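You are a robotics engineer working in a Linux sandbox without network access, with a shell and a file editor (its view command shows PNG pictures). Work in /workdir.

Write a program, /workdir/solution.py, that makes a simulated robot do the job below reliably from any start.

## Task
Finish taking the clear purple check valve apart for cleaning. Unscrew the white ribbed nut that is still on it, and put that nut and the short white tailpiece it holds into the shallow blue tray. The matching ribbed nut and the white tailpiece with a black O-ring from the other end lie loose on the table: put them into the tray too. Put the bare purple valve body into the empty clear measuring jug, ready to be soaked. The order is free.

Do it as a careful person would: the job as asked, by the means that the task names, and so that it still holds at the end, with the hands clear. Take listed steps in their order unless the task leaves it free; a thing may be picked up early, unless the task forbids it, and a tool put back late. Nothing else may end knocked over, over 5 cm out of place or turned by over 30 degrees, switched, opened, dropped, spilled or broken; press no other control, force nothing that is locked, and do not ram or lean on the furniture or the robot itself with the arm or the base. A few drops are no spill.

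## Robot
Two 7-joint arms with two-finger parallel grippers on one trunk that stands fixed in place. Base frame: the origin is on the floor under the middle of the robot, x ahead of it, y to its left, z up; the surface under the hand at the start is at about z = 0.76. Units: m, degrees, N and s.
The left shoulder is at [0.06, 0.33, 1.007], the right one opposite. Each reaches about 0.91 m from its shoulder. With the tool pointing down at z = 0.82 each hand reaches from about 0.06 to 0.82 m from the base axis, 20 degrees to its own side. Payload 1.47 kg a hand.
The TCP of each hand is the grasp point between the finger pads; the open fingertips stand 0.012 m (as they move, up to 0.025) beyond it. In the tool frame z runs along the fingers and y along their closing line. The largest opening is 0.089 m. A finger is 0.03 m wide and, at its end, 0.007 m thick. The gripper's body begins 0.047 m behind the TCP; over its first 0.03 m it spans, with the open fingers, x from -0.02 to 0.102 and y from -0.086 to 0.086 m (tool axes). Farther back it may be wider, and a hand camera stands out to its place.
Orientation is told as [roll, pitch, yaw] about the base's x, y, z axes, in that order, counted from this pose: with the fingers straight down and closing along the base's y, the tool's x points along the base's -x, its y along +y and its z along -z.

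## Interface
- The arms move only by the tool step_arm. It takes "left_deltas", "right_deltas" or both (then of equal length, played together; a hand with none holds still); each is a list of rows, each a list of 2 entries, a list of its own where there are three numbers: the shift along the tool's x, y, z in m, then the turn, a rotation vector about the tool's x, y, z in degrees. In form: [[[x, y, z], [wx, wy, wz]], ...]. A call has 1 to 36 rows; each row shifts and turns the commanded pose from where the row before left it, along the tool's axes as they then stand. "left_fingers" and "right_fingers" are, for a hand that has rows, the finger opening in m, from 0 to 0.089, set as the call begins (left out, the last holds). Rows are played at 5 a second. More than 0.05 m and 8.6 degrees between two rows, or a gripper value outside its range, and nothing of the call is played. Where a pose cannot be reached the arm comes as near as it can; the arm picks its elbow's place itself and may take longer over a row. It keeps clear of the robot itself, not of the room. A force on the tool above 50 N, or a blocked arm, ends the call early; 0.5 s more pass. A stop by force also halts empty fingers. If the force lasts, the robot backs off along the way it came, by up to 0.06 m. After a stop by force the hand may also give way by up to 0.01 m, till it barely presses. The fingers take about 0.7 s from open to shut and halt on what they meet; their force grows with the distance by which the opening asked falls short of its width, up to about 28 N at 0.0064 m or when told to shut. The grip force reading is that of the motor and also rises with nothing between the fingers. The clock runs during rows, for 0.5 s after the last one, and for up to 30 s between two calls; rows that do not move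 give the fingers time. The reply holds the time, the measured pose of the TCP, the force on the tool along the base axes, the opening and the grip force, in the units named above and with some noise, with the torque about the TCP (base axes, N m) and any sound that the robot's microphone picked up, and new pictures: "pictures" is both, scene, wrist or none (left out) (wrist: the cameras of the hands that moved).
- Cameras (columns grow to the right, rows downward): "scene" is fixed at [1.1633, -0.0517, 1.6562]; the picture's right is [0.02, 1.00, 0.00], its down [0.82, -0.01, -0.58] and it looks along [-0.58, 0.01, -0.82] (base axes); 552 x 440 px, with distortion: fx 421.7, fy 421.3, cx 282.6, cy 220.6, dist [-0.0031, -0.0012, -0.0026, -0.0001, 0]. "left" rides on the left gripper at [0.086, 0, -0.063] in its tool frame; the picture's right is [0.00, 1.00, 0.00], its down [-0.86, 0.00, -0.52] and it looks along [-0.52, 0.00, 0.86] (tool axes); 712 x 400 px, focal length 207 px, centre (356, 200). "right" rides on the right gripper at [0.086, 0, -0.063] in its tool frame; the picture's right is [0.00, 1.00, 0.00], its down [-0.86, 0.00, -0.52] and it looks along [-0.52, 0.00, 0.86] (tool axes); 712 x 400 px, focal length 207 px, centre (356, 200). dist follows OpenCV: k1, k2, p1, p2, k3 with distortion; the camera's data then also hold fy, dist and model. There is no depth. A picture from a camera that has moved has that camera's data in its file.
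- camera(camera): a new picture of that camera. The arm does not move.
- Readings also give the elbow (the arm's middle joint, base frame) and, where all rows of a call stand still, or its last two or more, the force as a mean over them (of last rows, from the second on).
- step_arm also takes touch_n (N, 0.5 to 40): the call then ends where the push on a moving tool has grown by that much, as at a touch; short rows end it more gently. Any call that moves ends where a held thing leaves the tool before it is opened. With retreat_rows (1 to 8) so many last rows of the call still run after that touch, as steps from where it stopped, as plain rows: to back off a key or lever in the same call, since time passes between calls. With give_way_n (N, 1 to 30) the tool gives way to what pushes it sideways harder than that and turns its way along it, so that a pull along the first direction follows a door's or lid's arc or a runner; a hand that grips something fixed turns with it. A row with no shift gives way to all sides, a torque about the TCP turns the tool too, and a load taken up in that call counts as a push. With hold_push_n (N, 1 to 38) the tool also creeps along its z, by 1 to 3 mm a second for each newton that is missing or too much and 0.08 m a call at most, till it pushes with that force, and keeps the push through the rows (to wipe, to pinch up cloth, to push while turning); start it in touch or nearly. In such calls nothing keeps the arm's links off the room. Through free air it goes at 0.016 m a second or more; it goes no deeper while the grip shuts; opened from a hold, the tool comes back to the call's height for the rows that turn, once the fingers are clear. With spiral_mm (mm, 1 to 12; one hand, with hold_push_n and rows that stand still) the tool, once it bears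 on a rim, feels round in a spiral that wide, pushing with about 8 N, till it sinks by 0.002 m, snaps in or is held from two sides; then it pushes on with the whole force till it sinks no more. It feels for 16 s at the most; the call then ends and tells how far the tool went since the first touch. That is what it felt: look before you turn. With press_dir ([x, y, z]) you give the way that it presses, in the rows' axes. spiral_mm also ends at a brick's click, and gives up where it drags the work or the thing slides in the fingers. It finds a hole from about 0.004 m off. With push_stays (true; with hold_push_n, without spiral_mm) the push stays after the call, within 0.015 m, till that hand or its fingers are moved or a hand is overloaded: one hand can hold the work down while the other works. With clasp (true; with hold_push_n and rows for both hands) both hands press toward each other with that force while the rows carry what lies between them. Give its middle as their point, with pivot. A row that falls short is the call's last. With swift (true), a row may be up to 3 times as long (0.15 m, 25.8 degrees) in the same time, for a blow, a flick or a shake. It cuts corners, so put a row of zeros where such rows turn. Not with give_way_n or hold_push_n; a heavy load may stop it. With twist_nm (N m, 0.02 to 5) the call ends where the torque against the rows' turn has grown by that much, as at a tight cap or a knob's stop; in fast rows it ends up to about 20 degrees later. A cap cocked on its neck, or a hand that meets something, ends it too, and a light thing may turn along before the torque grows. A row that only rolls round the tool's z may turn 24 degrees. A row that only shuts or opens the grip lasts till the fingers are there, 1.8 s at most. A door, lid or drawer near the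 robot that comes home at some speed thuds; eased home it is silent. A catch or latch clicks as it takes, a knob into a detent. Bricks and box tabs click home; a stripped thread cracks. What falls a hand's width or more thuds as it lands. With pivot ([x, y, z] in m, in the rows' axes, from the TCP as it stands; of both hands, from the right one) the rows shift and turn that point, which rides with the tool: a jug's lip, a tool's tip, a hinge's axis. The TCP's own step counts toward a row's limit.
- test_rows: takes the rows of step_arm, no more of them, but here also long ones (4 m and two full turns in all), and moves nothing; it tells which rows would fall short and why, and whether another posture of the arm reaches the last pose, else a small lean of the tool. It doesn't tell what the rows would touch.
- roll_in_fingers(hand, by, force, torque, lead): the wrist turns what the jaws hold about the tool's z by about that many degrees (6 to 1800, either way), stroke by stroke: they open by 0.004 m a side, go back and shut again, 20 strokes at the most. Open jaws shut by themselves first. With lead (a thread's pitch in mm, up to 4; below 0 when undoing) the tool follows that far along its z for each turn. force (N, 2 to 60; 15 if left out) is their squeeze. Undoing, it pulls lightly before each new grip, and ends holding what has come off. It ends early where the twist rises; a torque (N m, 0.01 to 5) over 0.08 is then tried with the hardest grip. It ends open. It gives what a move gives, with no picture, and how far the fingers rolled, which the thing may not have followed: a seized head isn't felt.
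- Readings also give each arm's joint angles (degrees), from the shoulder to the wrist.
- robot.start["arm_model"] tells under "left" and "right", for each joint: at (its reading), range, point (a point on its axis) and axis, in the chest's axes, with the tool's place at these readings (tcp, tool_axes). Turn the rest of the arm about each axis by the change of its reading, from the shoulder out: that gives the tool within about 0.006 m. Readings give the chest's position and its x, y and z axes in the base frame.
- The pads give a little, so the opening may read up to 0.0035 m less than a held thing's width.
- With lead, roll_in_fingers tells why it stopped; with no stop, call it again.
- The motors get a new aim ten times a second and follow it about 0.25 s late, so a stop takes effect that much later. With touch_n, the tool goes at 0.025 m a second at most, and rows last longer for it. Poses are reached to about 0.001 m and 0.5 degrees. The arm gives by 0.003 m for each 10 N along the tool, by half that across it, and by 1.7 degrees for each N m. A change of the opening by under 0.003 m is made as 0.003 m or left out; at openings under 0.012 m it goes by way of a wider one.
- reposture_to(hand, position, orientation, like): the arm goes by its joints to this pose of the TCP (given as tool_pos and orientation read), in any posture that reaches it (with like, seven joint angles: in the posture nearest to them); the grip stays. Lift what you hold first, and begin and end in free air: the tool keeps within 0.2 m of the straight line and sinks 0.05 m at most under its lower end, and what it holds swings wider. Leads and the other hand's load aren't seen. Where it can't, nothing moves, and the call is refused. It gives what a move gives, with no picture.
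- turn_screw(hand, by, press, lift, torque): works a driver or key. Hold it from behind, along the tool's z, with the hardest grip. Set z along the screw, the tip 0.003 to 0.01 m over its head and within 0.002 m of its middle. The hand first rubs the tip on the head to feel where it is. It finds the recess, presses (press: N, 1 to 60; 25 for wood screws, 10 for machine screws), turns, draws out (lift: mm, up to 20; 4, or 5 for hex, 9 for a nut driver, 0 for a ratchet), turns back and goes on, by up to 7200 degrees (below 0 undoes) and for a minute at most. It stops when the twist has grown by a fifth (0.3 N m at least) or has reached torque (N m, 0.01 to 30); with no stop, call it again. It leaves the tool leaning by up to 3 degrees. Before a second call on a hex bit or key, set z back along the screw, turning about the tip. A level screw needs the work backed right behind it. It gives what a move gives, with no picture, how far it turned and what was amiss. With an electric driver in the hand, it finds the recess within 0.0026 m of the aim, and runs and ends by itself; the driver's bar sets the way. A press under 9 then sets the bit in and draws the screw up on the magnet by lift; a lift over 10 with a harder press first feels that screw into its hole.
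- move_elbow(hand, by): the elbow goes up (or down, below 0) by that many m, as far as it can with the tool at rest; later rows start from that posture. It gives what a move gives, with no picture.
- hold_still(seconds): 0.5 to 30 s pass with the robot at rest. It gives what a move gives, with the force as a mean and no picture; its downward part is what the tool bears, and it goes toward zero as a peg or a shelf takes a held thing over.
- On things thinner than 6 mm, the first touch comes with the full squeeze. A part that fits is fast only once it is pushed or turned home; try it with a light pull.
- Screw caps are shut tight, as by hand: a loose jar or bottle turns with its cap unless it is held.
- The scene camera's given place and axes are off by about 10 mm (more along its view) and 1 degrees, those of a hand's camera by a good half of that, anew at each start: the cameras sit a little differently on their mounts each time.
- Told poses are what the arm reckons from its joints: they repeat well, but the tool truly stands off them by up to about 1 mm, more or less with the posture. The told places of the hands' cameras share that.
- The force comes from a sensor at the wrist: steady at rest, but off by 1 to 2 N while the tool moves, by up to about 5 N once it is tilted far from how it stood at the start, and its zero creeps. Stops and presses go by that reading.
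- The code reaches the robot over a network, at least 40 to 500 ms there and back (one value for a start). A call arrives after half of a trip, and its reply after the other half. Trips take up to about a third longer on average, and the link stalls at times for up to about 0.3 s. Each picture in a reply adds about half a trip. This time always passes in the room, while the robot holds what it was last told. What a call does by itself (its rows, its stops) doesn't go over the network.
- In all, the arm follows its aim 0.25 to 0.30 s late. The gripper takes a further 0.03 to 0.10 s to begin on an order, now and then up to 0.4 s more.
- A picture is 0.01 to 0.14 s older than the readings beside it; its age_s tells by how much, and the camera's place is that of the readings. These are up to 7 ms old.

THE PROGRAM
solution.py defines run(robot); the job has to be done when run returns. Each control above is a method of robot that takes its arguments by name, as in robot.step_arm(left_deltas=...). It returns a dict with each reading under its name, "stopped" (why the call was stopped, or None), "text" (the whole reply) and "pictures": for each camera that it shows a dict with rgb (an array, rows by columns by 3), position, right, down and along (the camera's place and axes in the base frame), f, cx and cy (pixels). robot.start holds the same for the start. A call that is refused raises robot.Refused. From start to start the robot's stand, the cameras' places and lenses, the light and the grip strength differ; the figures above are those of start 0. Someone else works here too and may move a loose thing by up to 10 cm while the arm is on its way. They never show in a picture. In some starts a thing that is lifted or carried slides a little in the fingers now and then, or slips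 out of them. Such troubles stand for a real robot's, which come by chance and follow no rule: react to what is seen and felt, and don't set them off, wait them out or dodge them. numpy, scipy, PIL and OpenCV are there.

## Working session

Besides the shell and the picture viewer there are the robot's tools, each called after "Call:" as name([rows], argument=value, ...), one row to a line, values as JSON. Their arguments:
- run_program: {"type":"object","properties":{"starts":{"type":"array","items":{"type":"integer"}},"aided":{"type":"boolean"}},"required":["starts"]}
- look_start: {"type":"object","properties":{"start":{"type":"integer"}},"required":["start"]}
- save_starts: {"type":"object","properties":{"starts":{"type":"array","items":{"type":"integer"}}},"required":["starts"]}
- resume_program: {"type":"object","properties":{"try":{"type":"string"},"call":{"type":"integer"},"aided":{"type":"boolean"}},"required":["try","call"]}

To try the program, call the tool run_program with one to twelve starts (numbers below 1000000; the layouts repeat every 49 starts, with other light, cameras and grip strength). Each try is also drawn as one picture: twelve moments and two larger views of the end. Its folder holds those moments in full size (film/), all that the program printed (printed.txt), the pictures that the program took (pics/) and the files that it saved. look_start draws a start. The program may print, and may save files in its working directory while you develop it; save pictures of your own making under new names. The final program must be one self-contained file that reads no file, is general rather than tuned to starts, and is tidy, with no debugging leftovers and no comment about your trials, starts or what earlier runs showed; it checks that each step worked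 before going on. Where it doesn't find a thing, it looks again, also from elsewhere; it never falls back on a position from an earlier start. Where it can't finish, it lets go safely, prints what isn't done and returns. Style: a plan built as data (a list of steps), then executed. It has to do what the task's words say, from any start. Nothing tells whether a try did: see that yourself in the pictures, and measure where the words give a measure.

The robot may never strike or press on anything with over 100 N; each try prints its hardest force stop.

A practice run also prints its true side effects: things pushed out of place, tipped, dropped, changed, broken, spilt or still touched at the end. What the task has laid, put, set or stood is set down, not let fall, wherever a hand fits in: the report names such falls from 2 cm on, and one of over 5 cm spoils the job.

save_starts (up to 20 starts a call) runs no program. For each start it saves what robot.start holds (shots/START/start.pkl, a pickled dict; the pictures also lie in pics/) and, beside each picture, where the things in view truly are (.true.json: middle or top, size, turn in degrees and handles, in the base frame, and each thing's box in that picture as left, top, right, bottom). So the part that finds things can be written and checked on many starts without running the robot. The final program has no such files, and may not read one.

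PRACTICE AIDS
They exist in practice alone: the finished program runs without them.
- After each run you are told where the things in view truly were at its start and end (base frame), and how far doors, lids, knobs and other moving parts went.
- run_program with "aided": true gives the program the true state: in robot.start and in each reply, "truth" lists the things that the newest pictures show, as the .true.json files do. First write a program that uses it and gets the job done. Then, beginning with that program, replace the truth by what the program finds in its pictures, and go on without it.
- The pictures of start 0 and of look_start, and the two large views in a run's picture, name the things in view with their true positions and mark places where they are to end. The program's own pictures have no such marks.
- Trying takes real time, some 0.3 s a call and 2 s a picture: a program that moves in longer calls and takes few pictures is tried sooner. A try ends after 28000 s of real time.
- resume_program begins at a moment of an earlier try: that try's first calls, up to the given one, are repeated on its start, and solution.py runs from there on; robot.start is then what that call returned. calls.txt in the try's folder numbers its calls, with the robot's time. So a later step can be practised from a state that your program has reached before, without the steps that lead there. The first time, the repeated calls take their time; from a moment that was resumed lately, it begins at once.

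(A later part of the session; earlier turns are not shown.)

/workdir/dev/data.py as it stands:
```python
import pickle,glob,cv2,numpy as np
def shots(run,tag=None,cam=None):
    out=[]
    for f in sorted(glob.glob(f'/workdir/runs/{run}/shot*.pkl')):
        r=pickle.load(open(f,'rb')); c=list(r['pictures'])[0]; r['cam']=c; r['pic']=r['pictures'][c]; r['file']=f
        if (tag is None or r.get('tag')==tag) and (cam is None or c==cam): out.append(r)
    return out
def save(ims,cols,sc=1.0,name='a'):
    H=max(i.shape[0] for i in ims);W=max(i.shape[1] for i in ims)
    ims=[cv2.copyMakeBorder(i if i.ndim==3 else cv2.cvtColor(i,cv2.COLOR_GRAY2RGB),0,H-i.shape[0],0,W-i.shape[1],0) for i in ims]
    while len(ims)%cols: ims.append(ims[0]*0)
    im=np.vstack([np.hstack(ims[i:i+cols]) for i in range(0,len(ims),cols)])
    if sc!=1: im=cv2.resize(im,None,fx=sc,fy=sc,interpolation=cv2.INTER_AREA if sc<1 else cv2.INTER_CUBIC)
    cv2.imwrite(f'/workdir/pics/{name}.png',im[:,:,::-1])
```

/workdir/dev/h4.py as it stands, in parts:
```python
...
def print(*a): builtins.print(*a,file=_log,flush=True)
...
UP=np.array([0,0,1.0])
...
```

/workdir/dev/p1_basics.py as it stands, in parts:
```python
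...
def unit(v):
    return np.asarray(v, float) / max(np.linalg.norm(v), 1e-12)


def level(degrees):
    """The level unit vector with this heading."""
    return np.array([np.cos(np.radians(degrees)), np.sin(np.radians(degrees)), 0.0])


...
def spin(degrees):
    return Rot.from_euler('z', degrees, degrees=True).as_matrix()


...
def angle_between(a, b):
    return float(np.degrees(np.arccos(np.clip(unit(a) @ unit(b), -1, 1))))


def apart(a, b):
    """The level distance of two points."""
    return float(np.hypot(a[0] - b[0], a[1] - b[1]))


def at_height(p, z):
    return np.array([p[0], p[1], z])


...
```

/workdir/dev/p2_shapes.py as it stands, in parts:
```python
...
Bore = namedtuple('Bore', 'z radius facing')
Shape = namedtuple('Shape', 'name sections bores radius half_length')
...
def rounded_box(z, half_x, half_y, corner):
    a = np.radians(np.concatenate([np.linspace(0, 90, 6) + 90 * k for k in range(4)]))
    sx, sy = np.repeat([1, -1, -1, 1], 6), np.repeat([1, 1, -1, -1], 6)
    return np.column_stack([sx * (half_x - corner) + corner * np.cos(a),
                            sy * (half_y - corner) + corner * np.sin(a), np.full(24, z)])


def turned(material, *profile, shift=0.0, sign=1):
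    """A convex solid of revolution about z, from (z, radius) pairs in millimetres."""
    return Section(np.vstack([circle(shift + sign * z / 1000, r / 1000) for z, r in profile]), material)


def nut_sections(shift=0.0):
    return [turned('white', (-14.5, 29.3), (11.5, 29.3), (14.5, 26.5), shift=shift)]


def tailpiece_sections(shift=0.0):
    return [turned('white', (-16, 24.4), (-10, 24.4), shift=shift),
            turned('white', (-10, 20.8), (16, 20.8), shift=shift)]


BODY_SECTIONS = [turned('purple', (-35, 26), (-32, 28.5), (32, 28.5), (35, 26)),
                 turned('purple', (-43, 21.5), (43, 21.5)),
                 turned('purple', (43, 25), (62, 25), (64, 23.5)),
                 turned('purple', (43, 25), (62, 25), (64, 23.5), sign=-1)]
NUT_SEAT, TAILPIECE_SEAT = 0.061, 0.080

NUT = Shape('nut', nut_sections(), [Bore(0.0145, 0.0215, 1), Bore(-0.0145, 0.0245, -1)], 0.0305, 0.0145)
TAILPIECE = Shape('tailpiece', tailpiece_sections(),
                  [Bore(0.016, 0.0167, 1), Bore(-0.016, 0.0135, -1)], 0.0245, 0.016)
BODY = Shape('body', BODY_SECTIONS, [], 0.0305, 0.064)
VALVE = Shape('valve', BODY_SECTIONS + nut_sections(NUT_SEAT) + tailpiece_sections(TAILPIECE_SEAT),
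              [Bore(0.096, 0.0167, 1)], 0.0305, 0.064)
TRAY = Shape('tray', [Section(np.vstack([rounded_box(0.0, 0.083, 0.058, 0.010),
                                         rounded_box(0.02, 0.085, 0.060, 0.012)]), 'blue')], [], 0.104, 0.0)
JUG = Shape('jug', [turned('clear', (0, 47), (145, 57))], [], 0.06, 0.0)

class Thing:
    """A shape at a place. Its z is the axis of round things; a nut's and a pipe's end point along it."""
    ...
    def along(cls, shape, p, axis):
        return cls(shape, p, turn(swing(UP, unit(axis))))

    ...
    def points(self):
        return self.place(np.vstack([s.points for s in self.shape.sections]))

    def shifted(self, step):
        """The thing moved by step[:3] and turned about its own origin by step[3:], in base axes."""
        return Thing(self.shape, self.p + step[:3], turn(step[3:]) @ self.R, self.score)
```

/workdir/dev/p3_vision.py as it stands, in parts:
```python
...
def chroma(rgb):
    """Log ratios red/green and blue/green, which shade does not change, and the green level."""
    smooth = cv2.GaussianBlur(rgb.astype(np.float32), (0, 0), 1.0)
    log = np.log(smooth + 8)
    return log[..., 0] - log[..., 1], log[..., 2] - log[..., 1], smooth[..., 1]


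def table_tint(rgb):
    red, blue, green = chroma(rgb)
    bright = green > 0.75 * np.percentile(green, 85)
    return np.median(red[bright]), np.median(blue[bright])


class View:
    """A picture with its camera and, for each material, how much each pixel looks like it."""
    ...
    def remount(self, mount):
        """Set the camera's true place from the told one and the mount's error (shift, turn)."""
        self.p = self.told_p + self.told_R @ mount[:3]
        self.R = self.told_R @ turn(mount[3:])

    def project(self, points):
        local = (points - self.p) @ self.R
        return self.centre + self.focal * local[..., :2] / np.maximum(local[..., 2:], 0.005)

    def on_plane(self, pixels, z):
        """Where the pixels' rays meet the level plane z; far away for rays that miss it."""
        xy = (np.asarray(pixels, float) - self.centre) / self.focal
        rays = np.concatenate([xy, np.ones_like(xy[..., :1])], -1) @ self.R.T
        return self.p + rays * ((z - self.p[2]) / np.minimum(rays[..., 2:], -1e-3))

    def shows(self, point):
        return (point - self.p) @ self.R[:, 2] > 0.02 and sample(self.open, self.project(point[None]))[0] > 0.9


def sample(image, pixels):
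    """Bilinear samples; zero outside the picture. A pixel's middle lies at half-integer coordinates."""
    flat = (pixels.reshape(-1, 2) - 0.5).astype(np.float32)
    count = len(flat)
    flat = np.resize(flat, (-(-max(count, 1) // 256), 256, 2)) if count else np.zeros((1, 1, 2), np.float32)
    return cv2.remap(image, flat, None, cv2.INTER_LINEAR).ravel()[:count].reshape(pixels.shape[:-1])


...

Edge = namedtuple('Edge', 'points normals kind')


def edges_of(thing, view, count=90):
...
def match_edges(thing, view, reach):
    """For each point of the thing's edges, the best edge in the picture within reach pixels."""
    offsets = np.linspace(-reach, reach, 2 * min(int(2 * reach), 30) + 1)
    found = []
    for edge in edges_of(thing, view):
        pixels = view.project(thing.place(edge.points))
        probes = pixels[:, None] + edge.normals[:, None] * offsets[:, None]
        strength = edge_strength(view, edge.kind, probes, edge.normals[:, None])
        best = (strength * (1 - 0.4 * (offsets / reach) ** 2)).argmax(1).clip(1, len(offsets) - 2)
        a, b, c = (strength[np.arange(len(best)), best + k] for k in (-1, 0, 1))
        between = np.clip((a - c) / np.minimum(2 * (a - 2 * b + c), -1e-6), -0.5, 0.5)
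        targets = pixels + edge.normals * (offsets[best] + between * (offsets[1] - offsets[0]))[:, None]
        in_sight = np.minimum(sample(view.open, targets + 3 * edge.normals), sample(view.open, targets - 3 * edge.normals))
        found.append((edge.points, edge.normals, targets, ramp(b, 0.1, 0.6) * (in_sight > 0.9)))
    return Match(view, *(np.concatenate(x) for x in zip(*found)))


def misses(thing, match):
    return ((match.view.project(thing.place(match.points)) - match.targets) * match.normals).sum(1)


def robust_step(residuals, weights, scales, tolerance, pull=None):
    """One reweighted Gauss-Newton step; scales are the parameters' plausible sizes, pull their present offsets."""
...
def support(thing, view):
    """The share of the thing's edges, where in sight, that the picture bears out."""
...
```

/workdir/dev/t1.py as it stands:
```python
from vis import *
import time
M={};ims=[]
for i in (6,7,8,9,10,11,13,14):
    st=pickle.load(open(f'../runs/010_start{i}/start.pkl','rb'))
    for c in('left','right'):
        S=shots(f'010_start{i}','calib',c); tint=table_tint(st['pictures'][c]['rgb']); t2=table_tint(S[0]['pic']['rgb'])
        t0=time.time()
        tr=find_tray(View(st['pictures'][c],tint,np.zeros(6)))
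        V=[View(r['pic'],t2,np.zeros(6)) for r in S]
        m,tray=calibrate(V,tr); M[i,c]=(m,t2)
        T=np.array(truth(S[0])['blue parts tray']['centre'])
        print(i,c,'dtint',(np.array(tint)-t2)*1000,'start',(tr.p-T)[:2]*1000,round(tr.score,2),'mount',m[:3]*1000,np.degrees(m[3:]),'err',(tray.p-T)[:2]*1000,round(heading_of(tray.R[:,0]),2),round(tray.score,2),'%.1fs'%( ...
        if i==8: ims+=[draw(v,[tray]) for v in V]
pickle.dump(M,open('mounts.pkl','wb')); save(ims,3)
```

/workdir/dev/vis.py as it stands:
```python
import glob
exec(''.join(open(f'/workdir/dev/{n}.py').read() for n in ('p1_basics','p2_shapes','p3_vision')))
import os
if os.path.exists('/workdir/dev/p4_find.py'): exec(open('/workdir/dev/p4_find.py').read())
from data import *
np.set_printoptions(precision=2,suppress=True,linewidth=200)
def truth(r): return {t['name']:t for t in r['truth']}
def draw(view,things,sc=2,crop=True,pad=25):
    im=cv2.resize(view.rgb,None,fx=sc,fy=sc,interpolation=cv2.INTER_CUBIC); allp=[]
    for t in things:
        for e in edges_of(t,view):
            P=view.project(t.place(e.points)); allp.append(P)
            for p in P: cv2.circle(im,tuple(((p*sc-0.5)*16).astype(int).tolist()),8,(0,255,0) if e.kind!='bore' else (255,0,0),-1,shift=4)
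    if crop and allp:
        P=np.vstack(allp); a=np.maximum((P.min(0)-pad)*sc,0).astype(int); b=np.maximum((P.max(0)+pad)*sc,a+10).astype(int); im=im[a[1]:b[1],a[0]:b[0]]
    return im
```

```bash
cd /workdir/dev; python3 - <<'E'
s=open('p3_vision.py').read()
s=s.replace("""        targets = pixels + edge.normals * (offsets[best] + between * (offsets[1] - offsets[0]))[:, None]
""","""        offset = offsets[best] + between * (offsets[1] - offsets[0]) + BLOOM.get(edge.kind, 0.0)
        targets = pixels + edge.normals * offset[:, None]
""")
s=s.replace("""Edge = namedtuple('Edge', 'points normals kind')
""","""Edge = namedtuple('Edge', 'points normals kind')
BLOOM = {'blue': 0.55, 'purple': 0.4}  # pixels by which the bright table eats into a dark outline
""")
open('p3_vision.py','w').write(s)
s=open('p2_shapes.py').read()
s=s.replace("rounded_box(0.0, 0.083, 0.058, 0.010)","rounded_box(0.0, 0.0825, 0.0578, 0.009)")
open('p2_shapes.py','w').write(s)
E
cat > v3.py <<'E'
from vis import *
M=pickle.load(open('mounts_true.pkl','rb'))
def true_things(r):
    T=truth(r); out={}
    if 'inlet union nut' in T and abs(T['inlet union nut']['tilt'])<3: out['nut']=Thing.along(NUT,T['inlet union nut']['centre'],UP)
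    if 'inlet tailpiece' in T and abs(T['inlet tailpiece']['tilt'])<3: out['tp']=Thing.along(TAILPIECE,T['inlet tailpiece']['centre'],-UP)
    if 'clear check valve' in T and 'outlet tailpiece' in T:
        c=np.array(T['clear check valve']['centre']); out['valve']=Thing.along(VALVE,c,T['outlet tailpiece']['centre']-c)
    if 'measuring jug' in T:
        out['jug']=Thing(JUG,at_height(T['measuring jug']['centre']-0.015*level(T['measuring jug']['yaw']),0.76),np.eye(3))
    return out
if __name__=='__main__':
    ims=[]
    S=shots('010_start8')
    for k,n,sc in [(12,'nut',4),(13,'nut',4),(11,'tp',4),(18,'tp',4),(19,'tp',4),(6,'valve',3),(7,'valve',3),(11,'nut',4),(24,'valve',2),(25,'valve',2),(4,'jug',3),(5,'jug',3)]:
        r=S[k]; m,t=M[8,r['cam']]; th=true_things(r); print(r['tag'],list(th))
        if n in th: ims.append(draw(View(r['pic'],t,m),[th[n]],sc,pad=12)[:600,:600])
    save(ims,4,0.8)
    print(truth(S[0])['inlet union nut'],truth(S[0])['inlet tailpiece'])
E
python3 v3.py
```

```text
around ['nut', 'tp', 'valve', 'jug']
held ['nut', 'tp', 'valve', 'jug']
hover ['nut', 'tp', 'valve', 'jug']
around ['nut', 'tp', 'valve', 'jug']
held ['nut', 'tp', 'valve', 'jug']
valve ['nut', 'tp', 'valve', 'jug']
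calib ['nut', 'tp', 'valve', 'jug']
hover ['nut', 'tp', 'valve', 'jug']
valve ['nut', 'valve', 'jug']
valve held ['nut', 'valve', 'jug']
jug ['nut', 'tp', 'valve', 'jug']
jug ['nut', 'tp', 'valve', 'jug']
{'name': 'inlet union nut', 'centre': [0.42, 0.05, 0.774], 'size': [0.061, 0.061, 0.029], 'yaw': -90.0, 'tilt': 0, 'foot_top_z': [0.76, 0.789]} {'name': 'inlet tailpiece', 'centre': [0.45, 0.15, 0.776], 'size': [0.049, 0.049, 0.032], 'yaw': -90.0, 'tilt': 0, 'foot_top_z': [0.76, 0.792]}
```

View /workdir/pics/a.png

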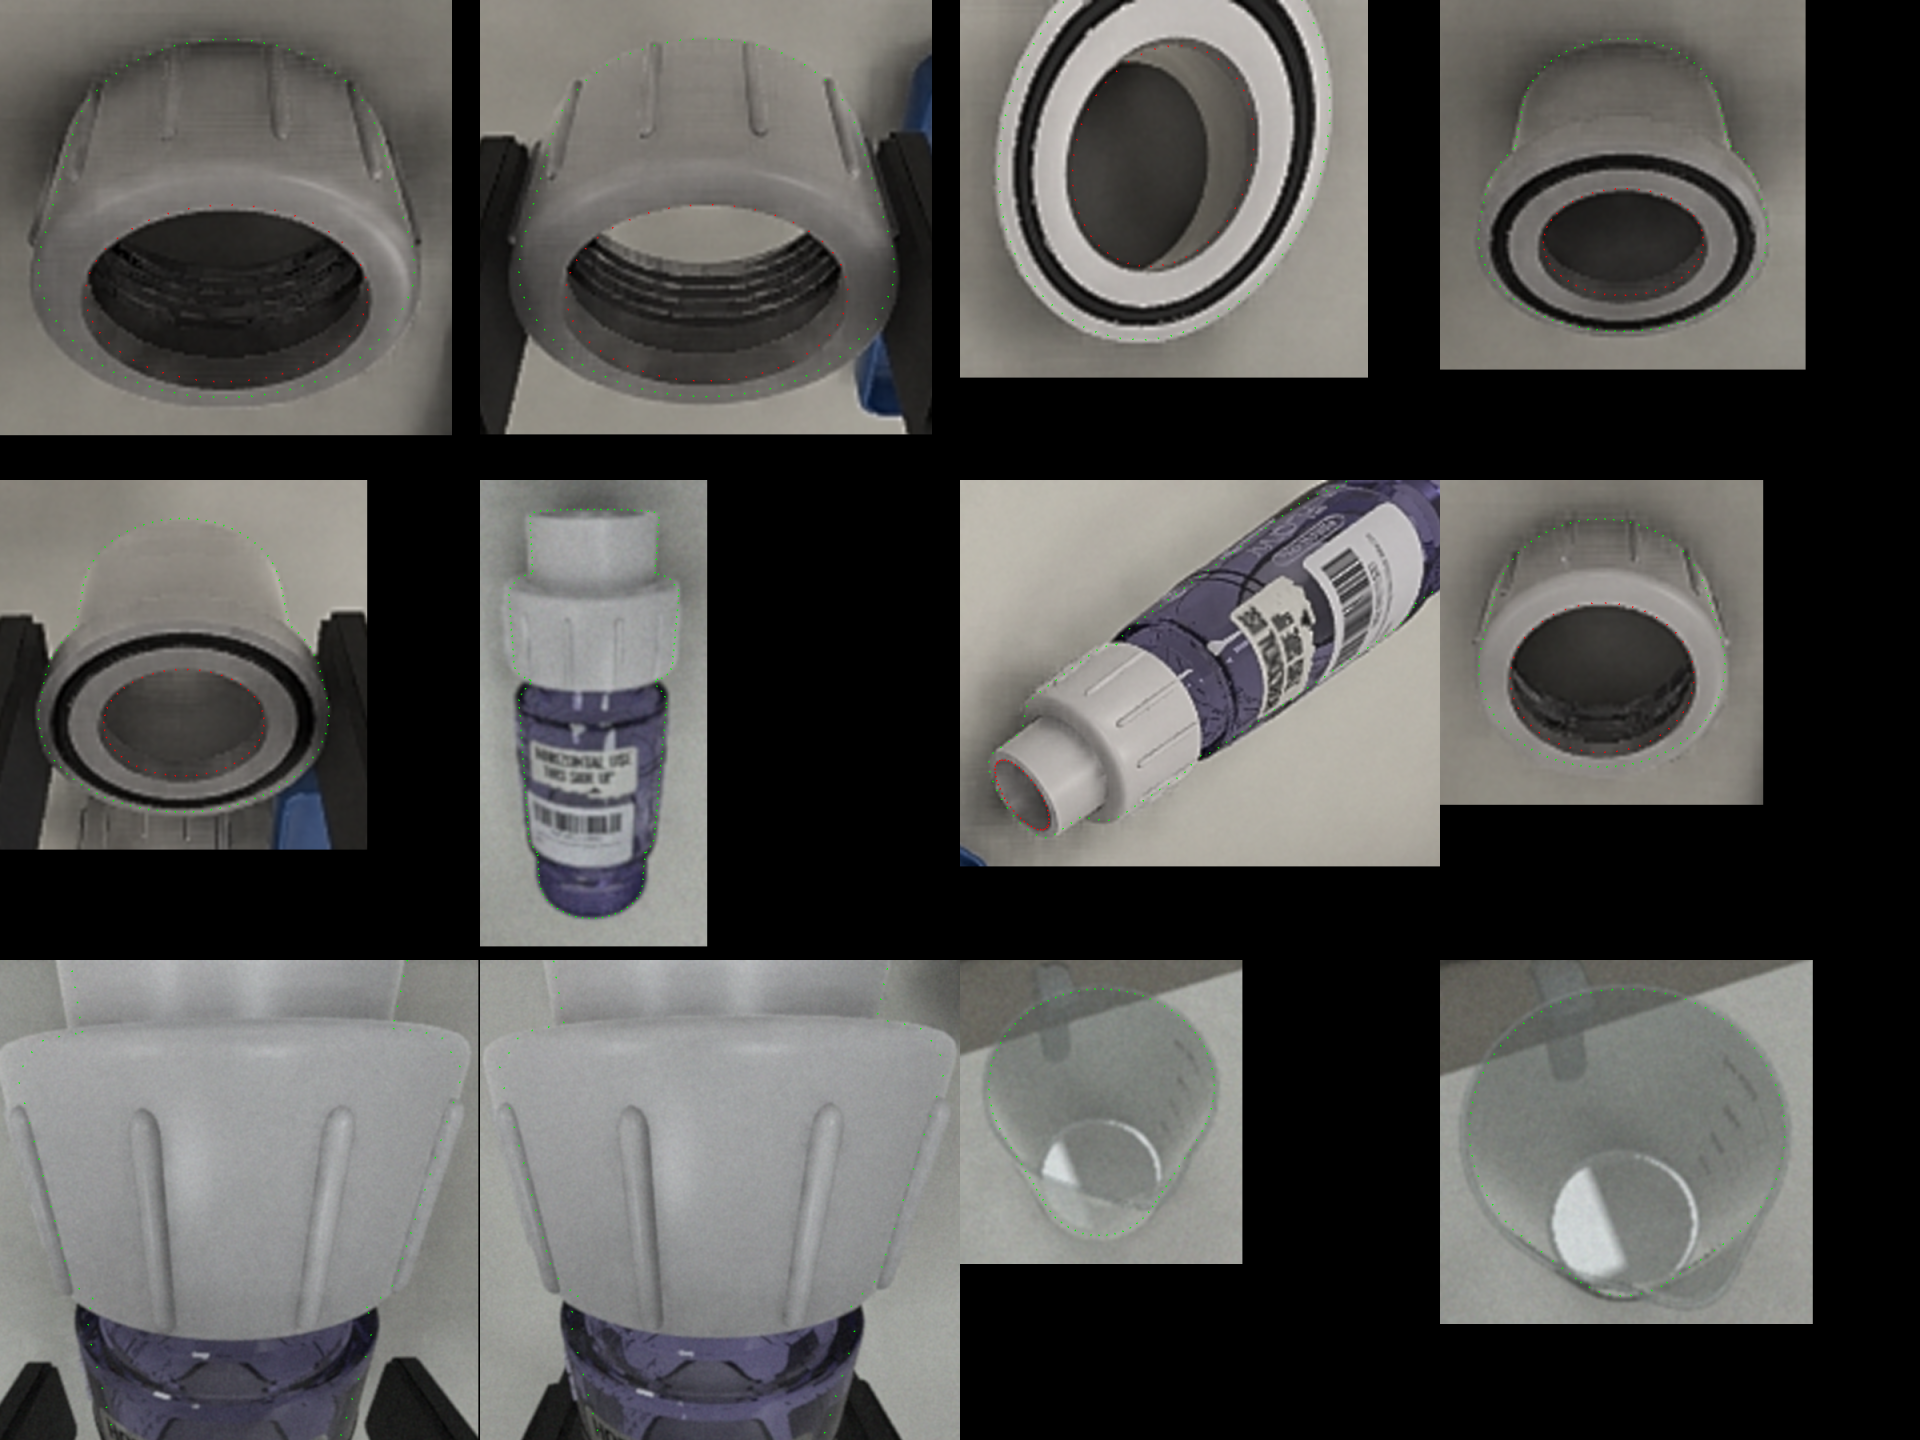

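```bash
cd /workdir/dev; python3 - <<'E'
s=open('p2_shapes.py').read()
s=s.replace("(-14.5, 29.3), (11.5, 29.3), (14.5, 26.5)","(-14.5, 30.3), (12, 30.3), (14.5, 28)").replace("Bore(0.0145, 0.0215, 1)","Bore(0.0145, 0.0218, 1)").replace("Bore(-0.016, 0.0135, -1)","Bore(-0.016, 0.0138, -1)")
open('p2_shapes.py','w').write(s)
E
cat > t3.py <<'E'
# "true" mounts for every labelled run: tray at its true pose + nut/tailpiece at true poses
from vis import *
from v3 import true_things
M={}
for run in [f'009_start{i}' for i in range(6)]+[f'010_start{i}' for i in (6,7,8,9,10,11,13,14)]:
    i=int(run.split('start')[1])
    for c in('left','right'):
        S=shots(run,None,c); tint=np.median([table_tint(r['pic']['rgb']) for r in S[:2]],0)
        O=[]
        for r in S:
            T=truth(r).get('blue parts tray'); v=View(r['pic'],tint,np.zeros(6))
            if T is not None and abs(T['tilt'])<0.5: O.append((v,Thing(TRAY,at_height(T['centre'],0.76),spin(T['yaw']))))
            th=true_things(r)
            for n in('nut','tp'):
                if n in th and r['tag'] in('hover','around','calib','near inlet union nut','over inlet union nut','near inlet tailpiece','over inlet tailpiece') and v.shows(th[n].p): O.append((v,th[n]))
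            if 'valve' in th and r['tag'] in('valve','over valve','near valve'): O.append((v,th['valve']))
        m=np.zeros(6)
        for reach in(20,14,9,5,3,2,2,2):
            for v,t in O: v.remount(m)
            mm=[(t,match_edges(t,v,reach)) for v,t in O]
            def res(x):
                for v,t in O: v.remount(m+x)
                return np.concatenate([misses(t,k) for t,k in mm])
            m=m+robust_step(res,np.concatenate([k.weights for t,k in mm]),MOUNT_SPREAD,reach*0.6,m)
        M[i,c]=(m,tint); print(i,c,len(O),m[:3]*1000,np.degrees(m[3:]))
pickle.dump(M,open('mounts_true.pkl','wb'))
E
python3 t3.py; python3 t1.py | cut -d' ' -f1-2,6- | sed 's/.*mount/mount/'
cat > v4.py <<'E'
from vis import *
M=pickle.load(open('mounts_true.pkl','rb')); ims=[]
for i in(1,2):
  for tag in('standing body','nut off','near standing body'):
    r=shots(f'009_start{i}',tag)[0]; m,t=M[i,'left']; T=truth(r)['clear check valve']; print(T)
    ims.append(draw(View(r['pic'],t,m),[Thing.along(BODY,T['centre'],UP)],{'standing body':4,'nut off':2,'near standing body':6}[tag],pad=12))
save(ims,6,0.8)
E
python3 v4.py
```

```text
0 left 18 [-2.74 -4.78 -5.97] [ 0.33 -0.3  -0.02]
0 right 26 [ 1.11 -4.74  0.9 ] [0.35 0.08 0.23]
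1 left 18 [  2.96   3.8  -15.85] [ 1.   -0.17  0.14]
1 right 26 [ 7.57 -2.87 -1.24] [-1.05 -0.11  0.03]
2 left 18 [-2.94 -1.17 -8.14] [0.18 0.11 0.66]
2 right 26 [-2.08 -2.32 -5.93] [-0.49 -0.22 -0.01]
3 left 18 [ -0.18  -2.97 -18.28] [ 0.33 -0.29  0.16]
3 right 26 [-6.89  0.64  3.36] [-0.1   0.12  0.52]
4 left 18 [-4.92 -4.12 -6.76] [ 0.43 -0.7  -0.01]
4 right 26 [ 2.84 -3.28 -4.14] [-0.83 -0.11  0.1 ]
5 left 18 [4.64 2.48 0.57] [ 0.19  0.68 -0.02]
5 right 26 [-3.68 -0.82 -4.54] [0.26 0.2  0.02]
6 left 21 [-2.29 -3.67 12.37] [-0.05 -0.05  0.11]
6 right 25 [ 8.09  3.34 -1.09] [0.32 0.58 0.19]
7 left 13 [4.47 8.34 4.2 ] [-0.32  0.66 -0.49]
7 right 23 [-0.74 -2.23 -4.7 ] [ 0.68  0.39 -0.13]
8 left 21 [-3.26  1.98 10.71] [0.31 0.28 0.47]
8 right 27 [-0.12 -4.67 -4.3 ] [-0.95  0.18  0.48]
9 left 21 [-2.3   2.32  6.69] [-0.06  0.11  0.09]
9 right 26 [ 5.14 -2.56 -6.46] [-0.3  -0.48 -0.53]
10 left 20 [-1.78 12.06 11.77] [0.6  0.34 0.12]
10 right 26 [-1.25  1.83 -5.55] [ 0.03 -0.18 -0.19]
11 left 21 [-1.02  9.52  1.27] [ 0.69 -0.08 -0.46]
11 right 26 [-1.6   1.24 12.58] [-0.31  0.06  0.28]
13 left 21 [ 1.38  6.81 -0.77] [-0.12 -0.37  0.14]
13 right 26 [-3.27 -5.9   3.98] [-0.24 -0.49  0.17]
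14 left 21 [-6.92  3.5  -1.  ] [-0.06 -0.42  0.05]
14 right 26 [-1.03  0.47 14.26] [-0.9  -0.42 -0.81]
mount [-3.13 -3.35 10.99] [-0.08  0.11  0.17] err [-0.94  0.49] 89.99 0.96 0.1s
mount [ 8.47  0.95 -1.26] [-0.32  0.2  -0.01] err [-1.18  1.23] 90.26 0.96 0.1s
mount [4.92 8.07 2.79] [-0.53  0.54  0.05] err [-0.5   1.27] 89.65 0.93 0.1s
mount [ 1.22 -3.19 -4.48] [ 0.43 -0.14  0.04] err [-0.76  0.63] 89.82 0.95 0.1s
mount [-3.22  0.87  9.42] [0.01 0.2  0.06] err [0.4  0.47] 90.6 0.97 0.1s
mount [ 1.64 -2.18 -4.11] [-0.5  -0.25  0.04] err [ 0.1 -0.1] 90.44 0.97 0.1s
mount [-3.9   1.18  5.99] [-0.4   0.44  0.14] err [-0.93  0.13] 89.93 0.97 0.1s
mount [ 4.05 -2.01 -6.3 ] [-0.44 -0.4  -0.16] err [-1.49 -0.4 ] 89.66 0.96 0.1s
mount [-1.57  9.07 10.93] [-0.27  0.21  0.2 ] err [-1.33  0.76] 89.9 0.94 0.1s
mount [-0.07  0.54 -5.66] [-0.26 -0.59 -0.01] err [-0.75  0.76] 89.89 0.96 0.1s
mount [-2.81  5.78  0.54] [-0.08  0.17 -0.06] err [0.03 0.08] 89.63 0.96 0.1s
mount [ 0.38  2.   12.7 ] [-0.37 -0.44  0.1 ] err [-0.88 -0.5 ] 90.11 0.95 0.1s
mount [-0.64  6.02 -1.54] [-0.29  0.04 -0.08] err [ 0.23 -0.52] 90.21 0.97 0.1s
mount [-3.14 -5.45  4.51] [-0.24 -0.43 -0.11] err [ 0.31 -1.11] 90.27 0.96 0.1s
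mount [-8.45  2.28 -0.77] [-0.34 -0.12  0.08] err [ 0.02 -0.54] 89.91 0.97 0.1s
mount [-0.    1.38 14.86] [-0.76 -0.56 -0.21] err [ 0.28 -0.88] 89.37 0.96 0.1s
{'name': 'clear check valve', 'centre': [0.502, 0.099, 0.823], 'size': [0.061, 0.061, 0.192], 'yaw': 6.0, 'tilt': 0, 'foot_top_z': [0.727, 0.919]}
{'name': 'clear check valve', 'centre': [0.501, 0.099, 0.824], 'size': [0.061, 0.061, 0.192], 'yaw': 7.0, 'tilt': 1, 'foot_top_z': [0.727, 0.92]}
{'name': 'clear check valve', 'centre': [0.502, 0.099, 0.823], 'size': [0.061, 0.061, 0.192], 'yaw': 6.0, 'tilt': 0, 'foot_top_z': [0.727, 0.919]}
{'name': 'clear check valve', 'centre': [0.5, 0.05, 0.823], 'size': [0.061, 0.061, 0.192], 'yaw': 7.0, 'tilt': 0, 'foot_top_z': [0.727, 0.919]}
{'name': 'clear check valve', 'centre': [0.5, 0.05, 0.824], 'size': [0.061, 0.061, 0.192], 'yaw': 7.0, 'tilt': 0, 'foot_top_z': [0.728, 0.92]}
{'name': 'clear check valve', 'centre': [0.5, 0.05, 0.823], 'size': [0.061, 0.061, 0.192], 'yaw': 7.0, 'tilt': 0, 'foot_top_z': [0.727, 0.919]}
```

View /workdir/pics/a.png

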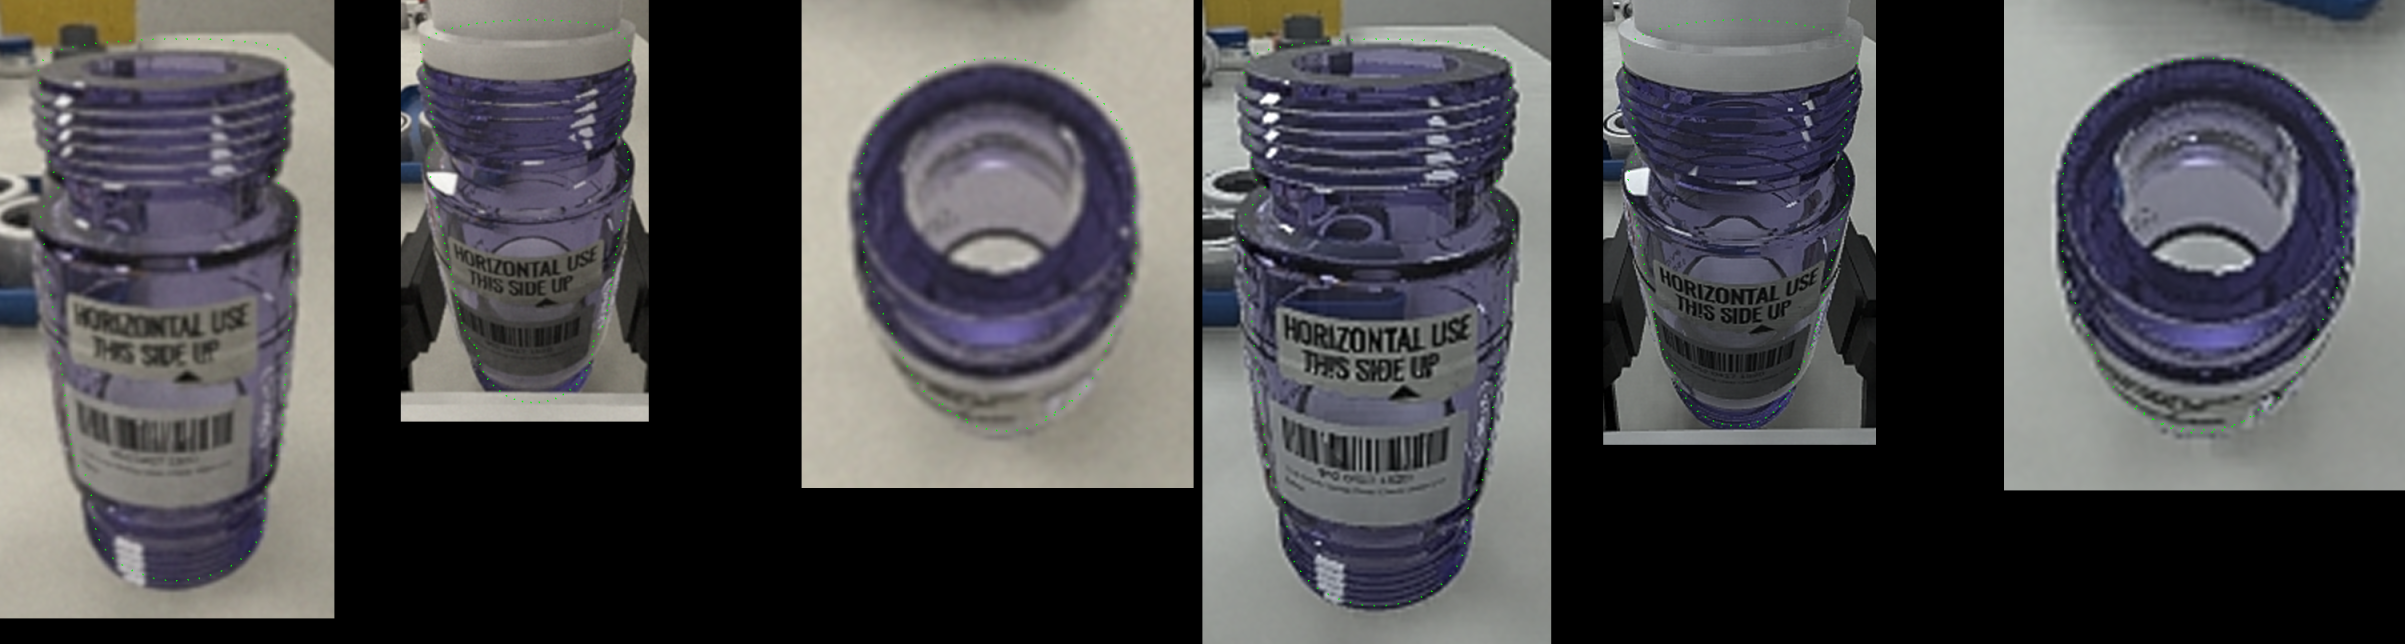

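```bash
cd /workdir/dev; python3 - <<'E'
s=open('p2_shapes.py').read()
a=s.index("BODY_SECTIONS ="); b=s.index("NUT_SEAT, TAIL")
s=s[:a]+"""BODY_SECTIONS = [turned('purple', (-35, 28.5), (-33, 30), (33, 30), (35, 28.5)),
                 turned('purple', (-45, 21), (45, 21)),
                 turned('purple', (45, 25.7), (61, 25.7), (63.5, 24.5)),
                 turned('purple', (45, 25.7), (61, 25.7), (63.5, 24.5), sign=-1)]
"""+s[b:]
s=s.replace("""VALVE = Shape(""","""CAPPED = Shape('body with tailpiece', BODY_SECTIONS + tailpiece_sections(TAILPIECE_SEAT),
               [Bore(0.096, 0.0167, 1)], 0.0305, 0.064)
VALVE = Shape(""")
s=s.replace("turned('clear', (0, 47), (145, 57))","turned('clear', (0, 47), (145, 58))")
open('p2_shapes.py','w').write(s)
E
cat > p4_find.py <<'E'


# ---------------------------------------------------------------- finding things

def in_tray(tray, p, margin=0.0):
    local = (p - tray.p) @ tray.R
    return abs(local[0]) < 0.082 + margin and abs(local[1]) < 0.057 + margin


def peaks(view, material, z, centre, reach, inner, outer, least):
    """Places on the level plane z round which a band between two radii shows the material, best first."""
    cell = 0.003
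    steps = np.arange(-reach - outer, reach + outer, cell)
    grid = at_height(centre, z) + np.stack([*np.meshgrid(steps, steps), np.zeros((len(steps),) * 2)], -1)
    image = sample(view.maps[material] * view.open, view.project(grid))
    span = np.arange(-int(outer / cell), int(outer / cell) + 1) * cell
    radii = np.hypot(*np.meshgrid(span, span))
    band = ((radii >= inner) & (radii <= outer)).astype(np.float32)
    share = cv2.GaussianBlur(cv2.filter2D(image, -1, band / band.sum()), (0, 0), 1.0)
    tops = (share == ndimage.maximum_filter(share, 7)) & (share > least)
    return [p for p in grid[tops][np.argsort(-share[tops])] if apart(p, centre) < reach]


def best_fit(guesses, view, freedoms, reaches):
    """The guess that fits best; only the more promising ones are fitted to the end."""
    rough = sorted((fit(guess, [view], freedoms, reaches[:2]) for guess in guesses), key=lambda t: -t.score)
    return max((fit(guess, [view], freedoms, reaches[1:]) for guess in rough[:3]), key=lambda t: t.score)


def ring_at(view, p, floor):
    """The nut or tailpiece that best explains the picture at p, upright or on its side."""
    scale = view.focal / np.linalg.norm(p - view.p)
    reaches = [max(r * scale, 2) for r in (0.01, 0.005, 0.003, 0.002)]
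    upright = [Thing.along(shape, at_height(p, floor + shape.half_length), UP * sign)
               for shape in (NUT, TAILPIECE) for sign in (1, -1)]
    ring = best_fit(upright, view, SLIDE, reaches)
    if ring.score < 0.75:
        lying = [Thing.along(shape, at_height(p, floor + shape.radius - 0.002 * dip), level(heading) - UP * 0.13 * dip)
                 for shape, dip in ((NUT, 0), (TAILPIECE, 1)) for heading in range(0, 360, 45)]
        ring = max(ring, best_fit(lying, view, SLIDE_AND_TURN, reaches), key=lambda t: t.score)
    return ring


def find_rings(view, centre, reach, tray, valve):
    """The nuts and tailpieces within reach of centre that are not part of the valve, best first."""
    found = []
    for p in peaks(view, 'white', TABLE_Z + 0.028, centre, reach, 0.012, 0.03, 0.12)[:24]:
        if valve is None or valve.distance(p[None])[0] > 0.0:
            found.append(ring_at(view, p, TABLE_Z + (0.004 if in_tray(tray, p) else 0.0)))
    rings = []
    for ring in sorted(found, key=lambda t: -t.score):
        if ring.score > 0.3 and all(apart(ring.p, other.p) > 0.035 for other in rings):
            rings.append(ring)
    return rings


def find_valve(view, shapes, centre, reach):
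    best = None
    for p in peaks(view, 'purple', TABLE_Z + 0.035, centre, reach, 0.0, 0.05, 0.08)[:2]:
        scale = view.focal / np.linalg.norm(p - view.p)
        reaches = [max(r * scale, 2) for r in (0.025, 0.012, 0.006, 0.003, 0.002)]
        for shape in shapes:
            middle = view.on_plane(view.project(p), TABLE_Z + 0.075)
            guesses = [Thing.along(shape, at_height(middle, TABLE_Z + shape.half_length), UP)]
            if shape is not CAPPED:
                guesses += [Thing.along(shape, at_height(p, TABLE_Z + shape.radius), level(h)) for h in range(0, 360, 30)]
            valve = best_fit(guesses, view, SLIDE_AND_TURN, reaches)
            if best is None or valve.score > best.score:
                best = valve
    return best if best is not None and best.score > 0.3 else None


def find_jug(view, centre, reach):
    places = peaks(view, 'clear', TABLE_Z + 0.03, centre, reach, 0.0, 0.045, 0.25)[:10]
    if not places:
        return None
    guesses = [Thing(JUG, at_height(p, TABLE_Z) + unit((view.p - p) * FLAT) * back, np.eye(3))
               for p in places for back in (0.0, 0.03, 0.06, 0.09)]
    scale = view.focal / np.linalg.norm(places[0] - view.p)
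    jug = best_fit(guesses, view, SLIDE, [max(r * scale, 2) for r in (0.025, 0.012, 0.008, 0.005)])
    return jug if jug.score > 0.2 else None
E
python3 - <<'E'
s=open('/workdir/dev/p2_shapes.py').read()
s=s.replace("""    def shifted(self""",'''    def distance(self, points):
        """How far the points are from the thing, its sections taken as cylinders; below zero inside."""
        local = (points - self.p) @ self.R
        gaps = []
        for section in self.shape.sections:
            low, high = section.points[:, 2].min(), section.points[:, 2].max()
            radial = np.hypot(local[..., 0], local[..., 1]) - section.points[:, 0].max()
            axial = np.maximum(low - local[..., 2], local[..., 2] - high)
            gaps.append(np.hypot(np.maximum(radial, 0), np.maximum(axial, 0)) + np.minimum(np.maximum(radial, axial), 0))
        return np.min(gaps, 0)

    def shifted(self''')
open('/workdir/dev/p2_shapes.py','w').write(s)
E
cat > t4.py <<'E'
from vis import *
from v3 import true_things
import time,sys
M=pickle.load(open('mounts_true.pkl','rb'))
for i in (6,7,8,9,10,11,13,14):
    for r in shots(f'010_start{i}'):
        if r['tag'] not in ('overview','jug'): continue
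        m,t=M[i,r['cam']]; v=View(r['pic'],t,m); th=true_things(r); C=np.array([0.6,0,0.76])
        t0=time.time(); j=find_jug(v,C,0.55); t1=time.time(); va=find_valve(v,[VALVE,BODY],C,0.5); t2=time.time()
        s=f"{i} {r['file'][-14:-4]:12s} {r['tag']:8s}"
        if 'jug' in th: s+=f" jug {'-' if j is None else ((j.p-th['jug'].p)[:2]*1000).round(0).tolist()} {0 if j is None else j.score:.2f}/{support(th['jug'],v):.2f}"
        elif j is not None: s+=f' FALSEJUG {j.score:.2f}'
        if 'valve' in th: s+=" valve "+('-' if va is None else f"{va.shape.name} {((va.p-th['valve'].p)*1000).round(0).tolist()} {angle_between(va.axis,th['valve'].axis):.0f} {va.score:.2f}/{support(th['valve'],v):.2f}")
        print(s,'%.1f %.1f'%(t1-t0,t2-t1))
E
python3 t4.py
```

```text
6 hot04_left   overview jug [0.0, -1.0] 0.41/0.42 valve valve [-1.0, -1.0, -1.0] 0 0.86/0.85 0.0 0.3
6 hot05_left   jug      jug [-2.0, -2.0] 0.27/0.26 valve - 0.1 0.0
6 hot06_left   jug      jug [-3.0, 1.0] 0.44/0.33 valve - 0.1 0.0
6 ot11_right   overview jug [40.0, -490.0] 0.35/0.27 valve valve [1.0, 1.0, -1.0] 0 0.81/0.80 0.0 0.3
6 ot15_right   overview jug [41.0, -493.0] 0.38/0.31 valve valve [-0.0, -1.0, -1.0] 0 0.77/0.77 0.0 0.6
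6 ot21_right   overview jug [40.0, -490.0] 0.35/0.23 valve valve [1.0, 1.0, -1.0] 0 0.78/0.78 0.0 0.6
6 hot28_left   overview jug [-0.0, -2.0] 0.43/0.45 valve valve [-1.0, -4.0, -6.0] 4 0.86/0.85 0.0 0.3
7 hot04_left   overview jug [-0.0, 1.0] 0.36/0.35 valve valve [-1.0, 0.0, -1.0] 1 0.84/0.82 0.1 0.3
7 hot05_left   jug      jug [10.0, -436.0] 0.27/0.24 valve - 0.0 0.0
7 hot06_left   jug      jug [-2.0, 2.0] 0.37/0.31 valve - 0.0 0.0
7 ot11_right   overview jug [1.0, 1.0] 0.43/0.44 valve valve [-0.0, -0.0, -1.0] 0 0.80/0.80 0.0 0.3
7 ot15_right   overview jug [1.0, 1.0] 0.44/0.44 valve valve [-1.0, -1.0, -1.0] 0 0.73/0.74 0.0 0.3
7 ot21_right   overview FALSEJUG 0.45 0.1 0.3
7 hot28_left   overview FALSEJUG 0.41 0.0 0.3
8 hot04_left   overview jug [1.0, -0.0] 0.37/0.37 valve valve [-0.0, -0.0, -1.0] 0 0.85/0.84 0.0 0.3
8 hot05_left   jug      jug [12.0, -437.0] 0.29/0.27 valve - 0.0 0.0
8 hot06_left   jug      jug [13.0, -428.0] 0.37/0.34 valve - 0.1 0.0
8 ot11_right   overview jug [31.0, -482.0] 0.31/0.29 valve valve [0.0, -0.0, -1.0] 0 0.80/0.79 0.1 0.3
8 ot15_right   overview jug [33.0, -484.0] 0.30/0.29 valve valve [-0.0, -1.0, -1.0] 0 0.78/0.78 0.0 0.3
8 ot21_right   overview jug [2.0, 1.0] 0.31/0.30 valve valve [-0.0, -0.0, -1.0] 0 0.78/0.79 0.0 0.3
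8 hot28_left   overview jug [3.0, 1.0] 0.41/0.39 valve valve [1.0, 0.0, -1.0] 1 0.75/0.74 0.0 0.3
9 hot04_left   overview jug [2.0, -2.0] 0.37/0.36 valve valve [-0.0, -0.0, -1.0] 0 0.86/0.86 0.1 0.3
9 hot05_left   jug      jug [-3.0, -1.0] 0.32/0.28 valve - 0.0 0.0
9 hot06_left   jug      jug [-3.0, 1.0] 0.49/0.36 valve - 0.1 0.0
9 ot11_right   overview jug [2.0, 1.0] 0.37/0.38 valve valve [-0.0, -1.0, -1.0] 0 0.78/0.78 0.1 0.3
9 ot15_right   overview jug [3.0, 0.0] 0.35/0.34 valve valve [1.0, -1.0, -1.0] 0 0.78/0.76 0.1 0.3
9 ot21_right   overview jug [2.0, 2.0] 0.35/0.34 valve valve [-0.0, 0.0, -1.0] 0 0.78/0.77 0.0 0.3
9 hot28_left   overview jug [1.0, -3.0] 0.40/0.36 valve valve [-1.0, -0.0, 0.0] 1 0.82/0.79 0.0 0.6
10 hot04_left   overview jug [2.0, -1.0] 0.33/0.34 valve valve [-1.0, -0.0, -1.0] 0 0.87/0.85 0.0 0.3
10 hot05_left   jug      jug [-2.0, 1.0] 0.24/0.21 valve - 0.0 0.0
10 hot06_left   jug      jug [-2.0, 2.0] 0.36/0.27 valve - 0.0 0.0
10 ot11_right   overview jug [3.0, 2.0] 0.29/0.25 valve valve [0.0, 0.0, -1.0] 0 0.79/0.78 0.0 0.2
10 ot15_right   overview jug [3.0, 2.0] 0.30/0.29 valve valve [-0.0, 0.0, -1.0] 0 0.80/0.79 0.0 0.2
10 ot21_right   overview jug [3.0, 2.0] 0.27/0.24 valve valve [0.0, -0.0, -1.0] 0 0.79/0.79 0.0 0.2
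10 hot28_left   overview jug [2.0, -1.0] 0.36/0.34 valve valve [-1.0, -3.0, -4.0] 5 0.82/0.79 0.0 0.3
11 hot04_left   overview jug [4.0, -1.0] 0.50/0.45 valve valve [0.0, -1.0, -1.0] 0 0.85/0.85 0.0 0.3
11 hot05_left   jug      jug [-1.0, -2.0] 0.29/0.28 valve - 0.0 0.0
11 hot06_left   jug      jug [-1.0, -1.0] 0.37/0.36 valve - 0.0 0.0
11 ot11_right   overview jug [3.0, 0.0] 0.22/0.20 valve valve [0.0, -0.0, -1.0] 0 0.74/0.74 0.0 0.3
11 ot15_right   overview jug [4.0, 1.0] 0.23/0.22 valve valve [1.0, 0.0, -1.0] 1 0.75/0.75 0.0 0.5
11 ot21_right   overview jug [-0.0, 1.0] 0.20/0.20 valve valve [0.0, -0.0, -1.0] 0 0.73/0.73 0.0 0.5
11 hot28_left   overview jug [4.0, -4.0] 0.51/0.41 valve valve [2.0, -5.0, -18.0] 12 0.74/0.78 0.0 0.3
13 hot04_left   overview jug [3.0, -2.0] 0.37/0.30 valve valve [-0.0, -2.0, -1.0] 0 0.85/0.83 0.0 0.3
13 hot05_left   jug      jug [6.0, -434.0] 0.26/0.17 valve - 0.0 0.0
13 hot06_left   jug      jug [11.0, -429.0] 0.35/0.29 valve - 0.0 0.0
13 ot11_right   overview jug [2.0, 0.0] 0.32/0.30 valve valve [1.0, -1.0, -1.0] 0 0.79/0.77 0.0 0.3
13 ot15_right   overview jug [-0.0, 1.0] 0.29/0.28 valve valve [0.0, -1.0, -1.0] 0 0.77/0.76 0.0 0.5
13 ot21_right   overview jug [5.0, 0.0] 0.28/0.26 valve valve [2.0, -1.0, -1.0] 0 0.78/0.69 0.0 0.5
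13 hot28_left   overview jug [3.0, -2.0] 0.39/0.37 valve valve [0.0, -0.0, 0.0] 1 0.83/0.82 0.0 0.5
14 hot04_left   overview jug [2.0, -1.0] 0.35/0.31 valve valve [0.0, -1.0, -1.0] 0 0.87/0.85 0.0 0.3
14 hot05_left   jug      jug [11.0, -443.0] 0.27/0.27 valve - 0.0 0.0
14 hot06_left   jug      jug [11.0, -430.0] 0.39/0.33 valve - 0.1 0.0
14 ot11_right   overview jug [2.0, 1.0] 0.20/0.22 valve valve [0.0, -0.0, -1.0] 0 0.77/0.77 0.0 0.3
14 ot15_right   overview jug [2.0, 1.0] 0.21/0.21 valve valve [0.0, -0.0, -1.0] 0 0.79/0.79 0.1 0.3
14 ot21_right   overview jug - 0.00/0.18 valve valve [-0.0, -1.0, -1.0] 0 0.79/0.79 0.0 0.3
14 hot28_left   overview jug [3.0, -2.0] 0.44/0.41 valve valve [-1.0, -3.0, -6.0] 9 0.69/0.77 0.0 0.3
```

```bash
cd /workdir/dev; cat > v5.py <<'E'
from vis import *
M=pickle.load(open('mounts_true.pkl','rb')); ims=[]
for i,k in((8,3),(8,5),(14,4),(14,20),(11,10),(13,4)):
    r=shots(f'010_start{i}')[k]; m,t=M[i,r['cam']]; v=View(r['pic'],t,m)
    red,blue,g=chroma(v.rgb); red=cv2.GaussianBlur(red-t[0],(0,0),1); blue=cv2.GaussianBlur(blue-t[1],(0,0),1)
    ims+=[v.rgb[:340],np.clip(np.dstack([128+red*1500,128+0*red,128+blue*1500]),0,255).astype(np.uint8)[:340],(np.dstack([v.maps['white'],v.maps['clear'],v.maps['purple']])*255).astype(np.uint8)[:340]]
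save(ims,3,0.75)
E
python3 v5.py
```

```text
(no output)
```

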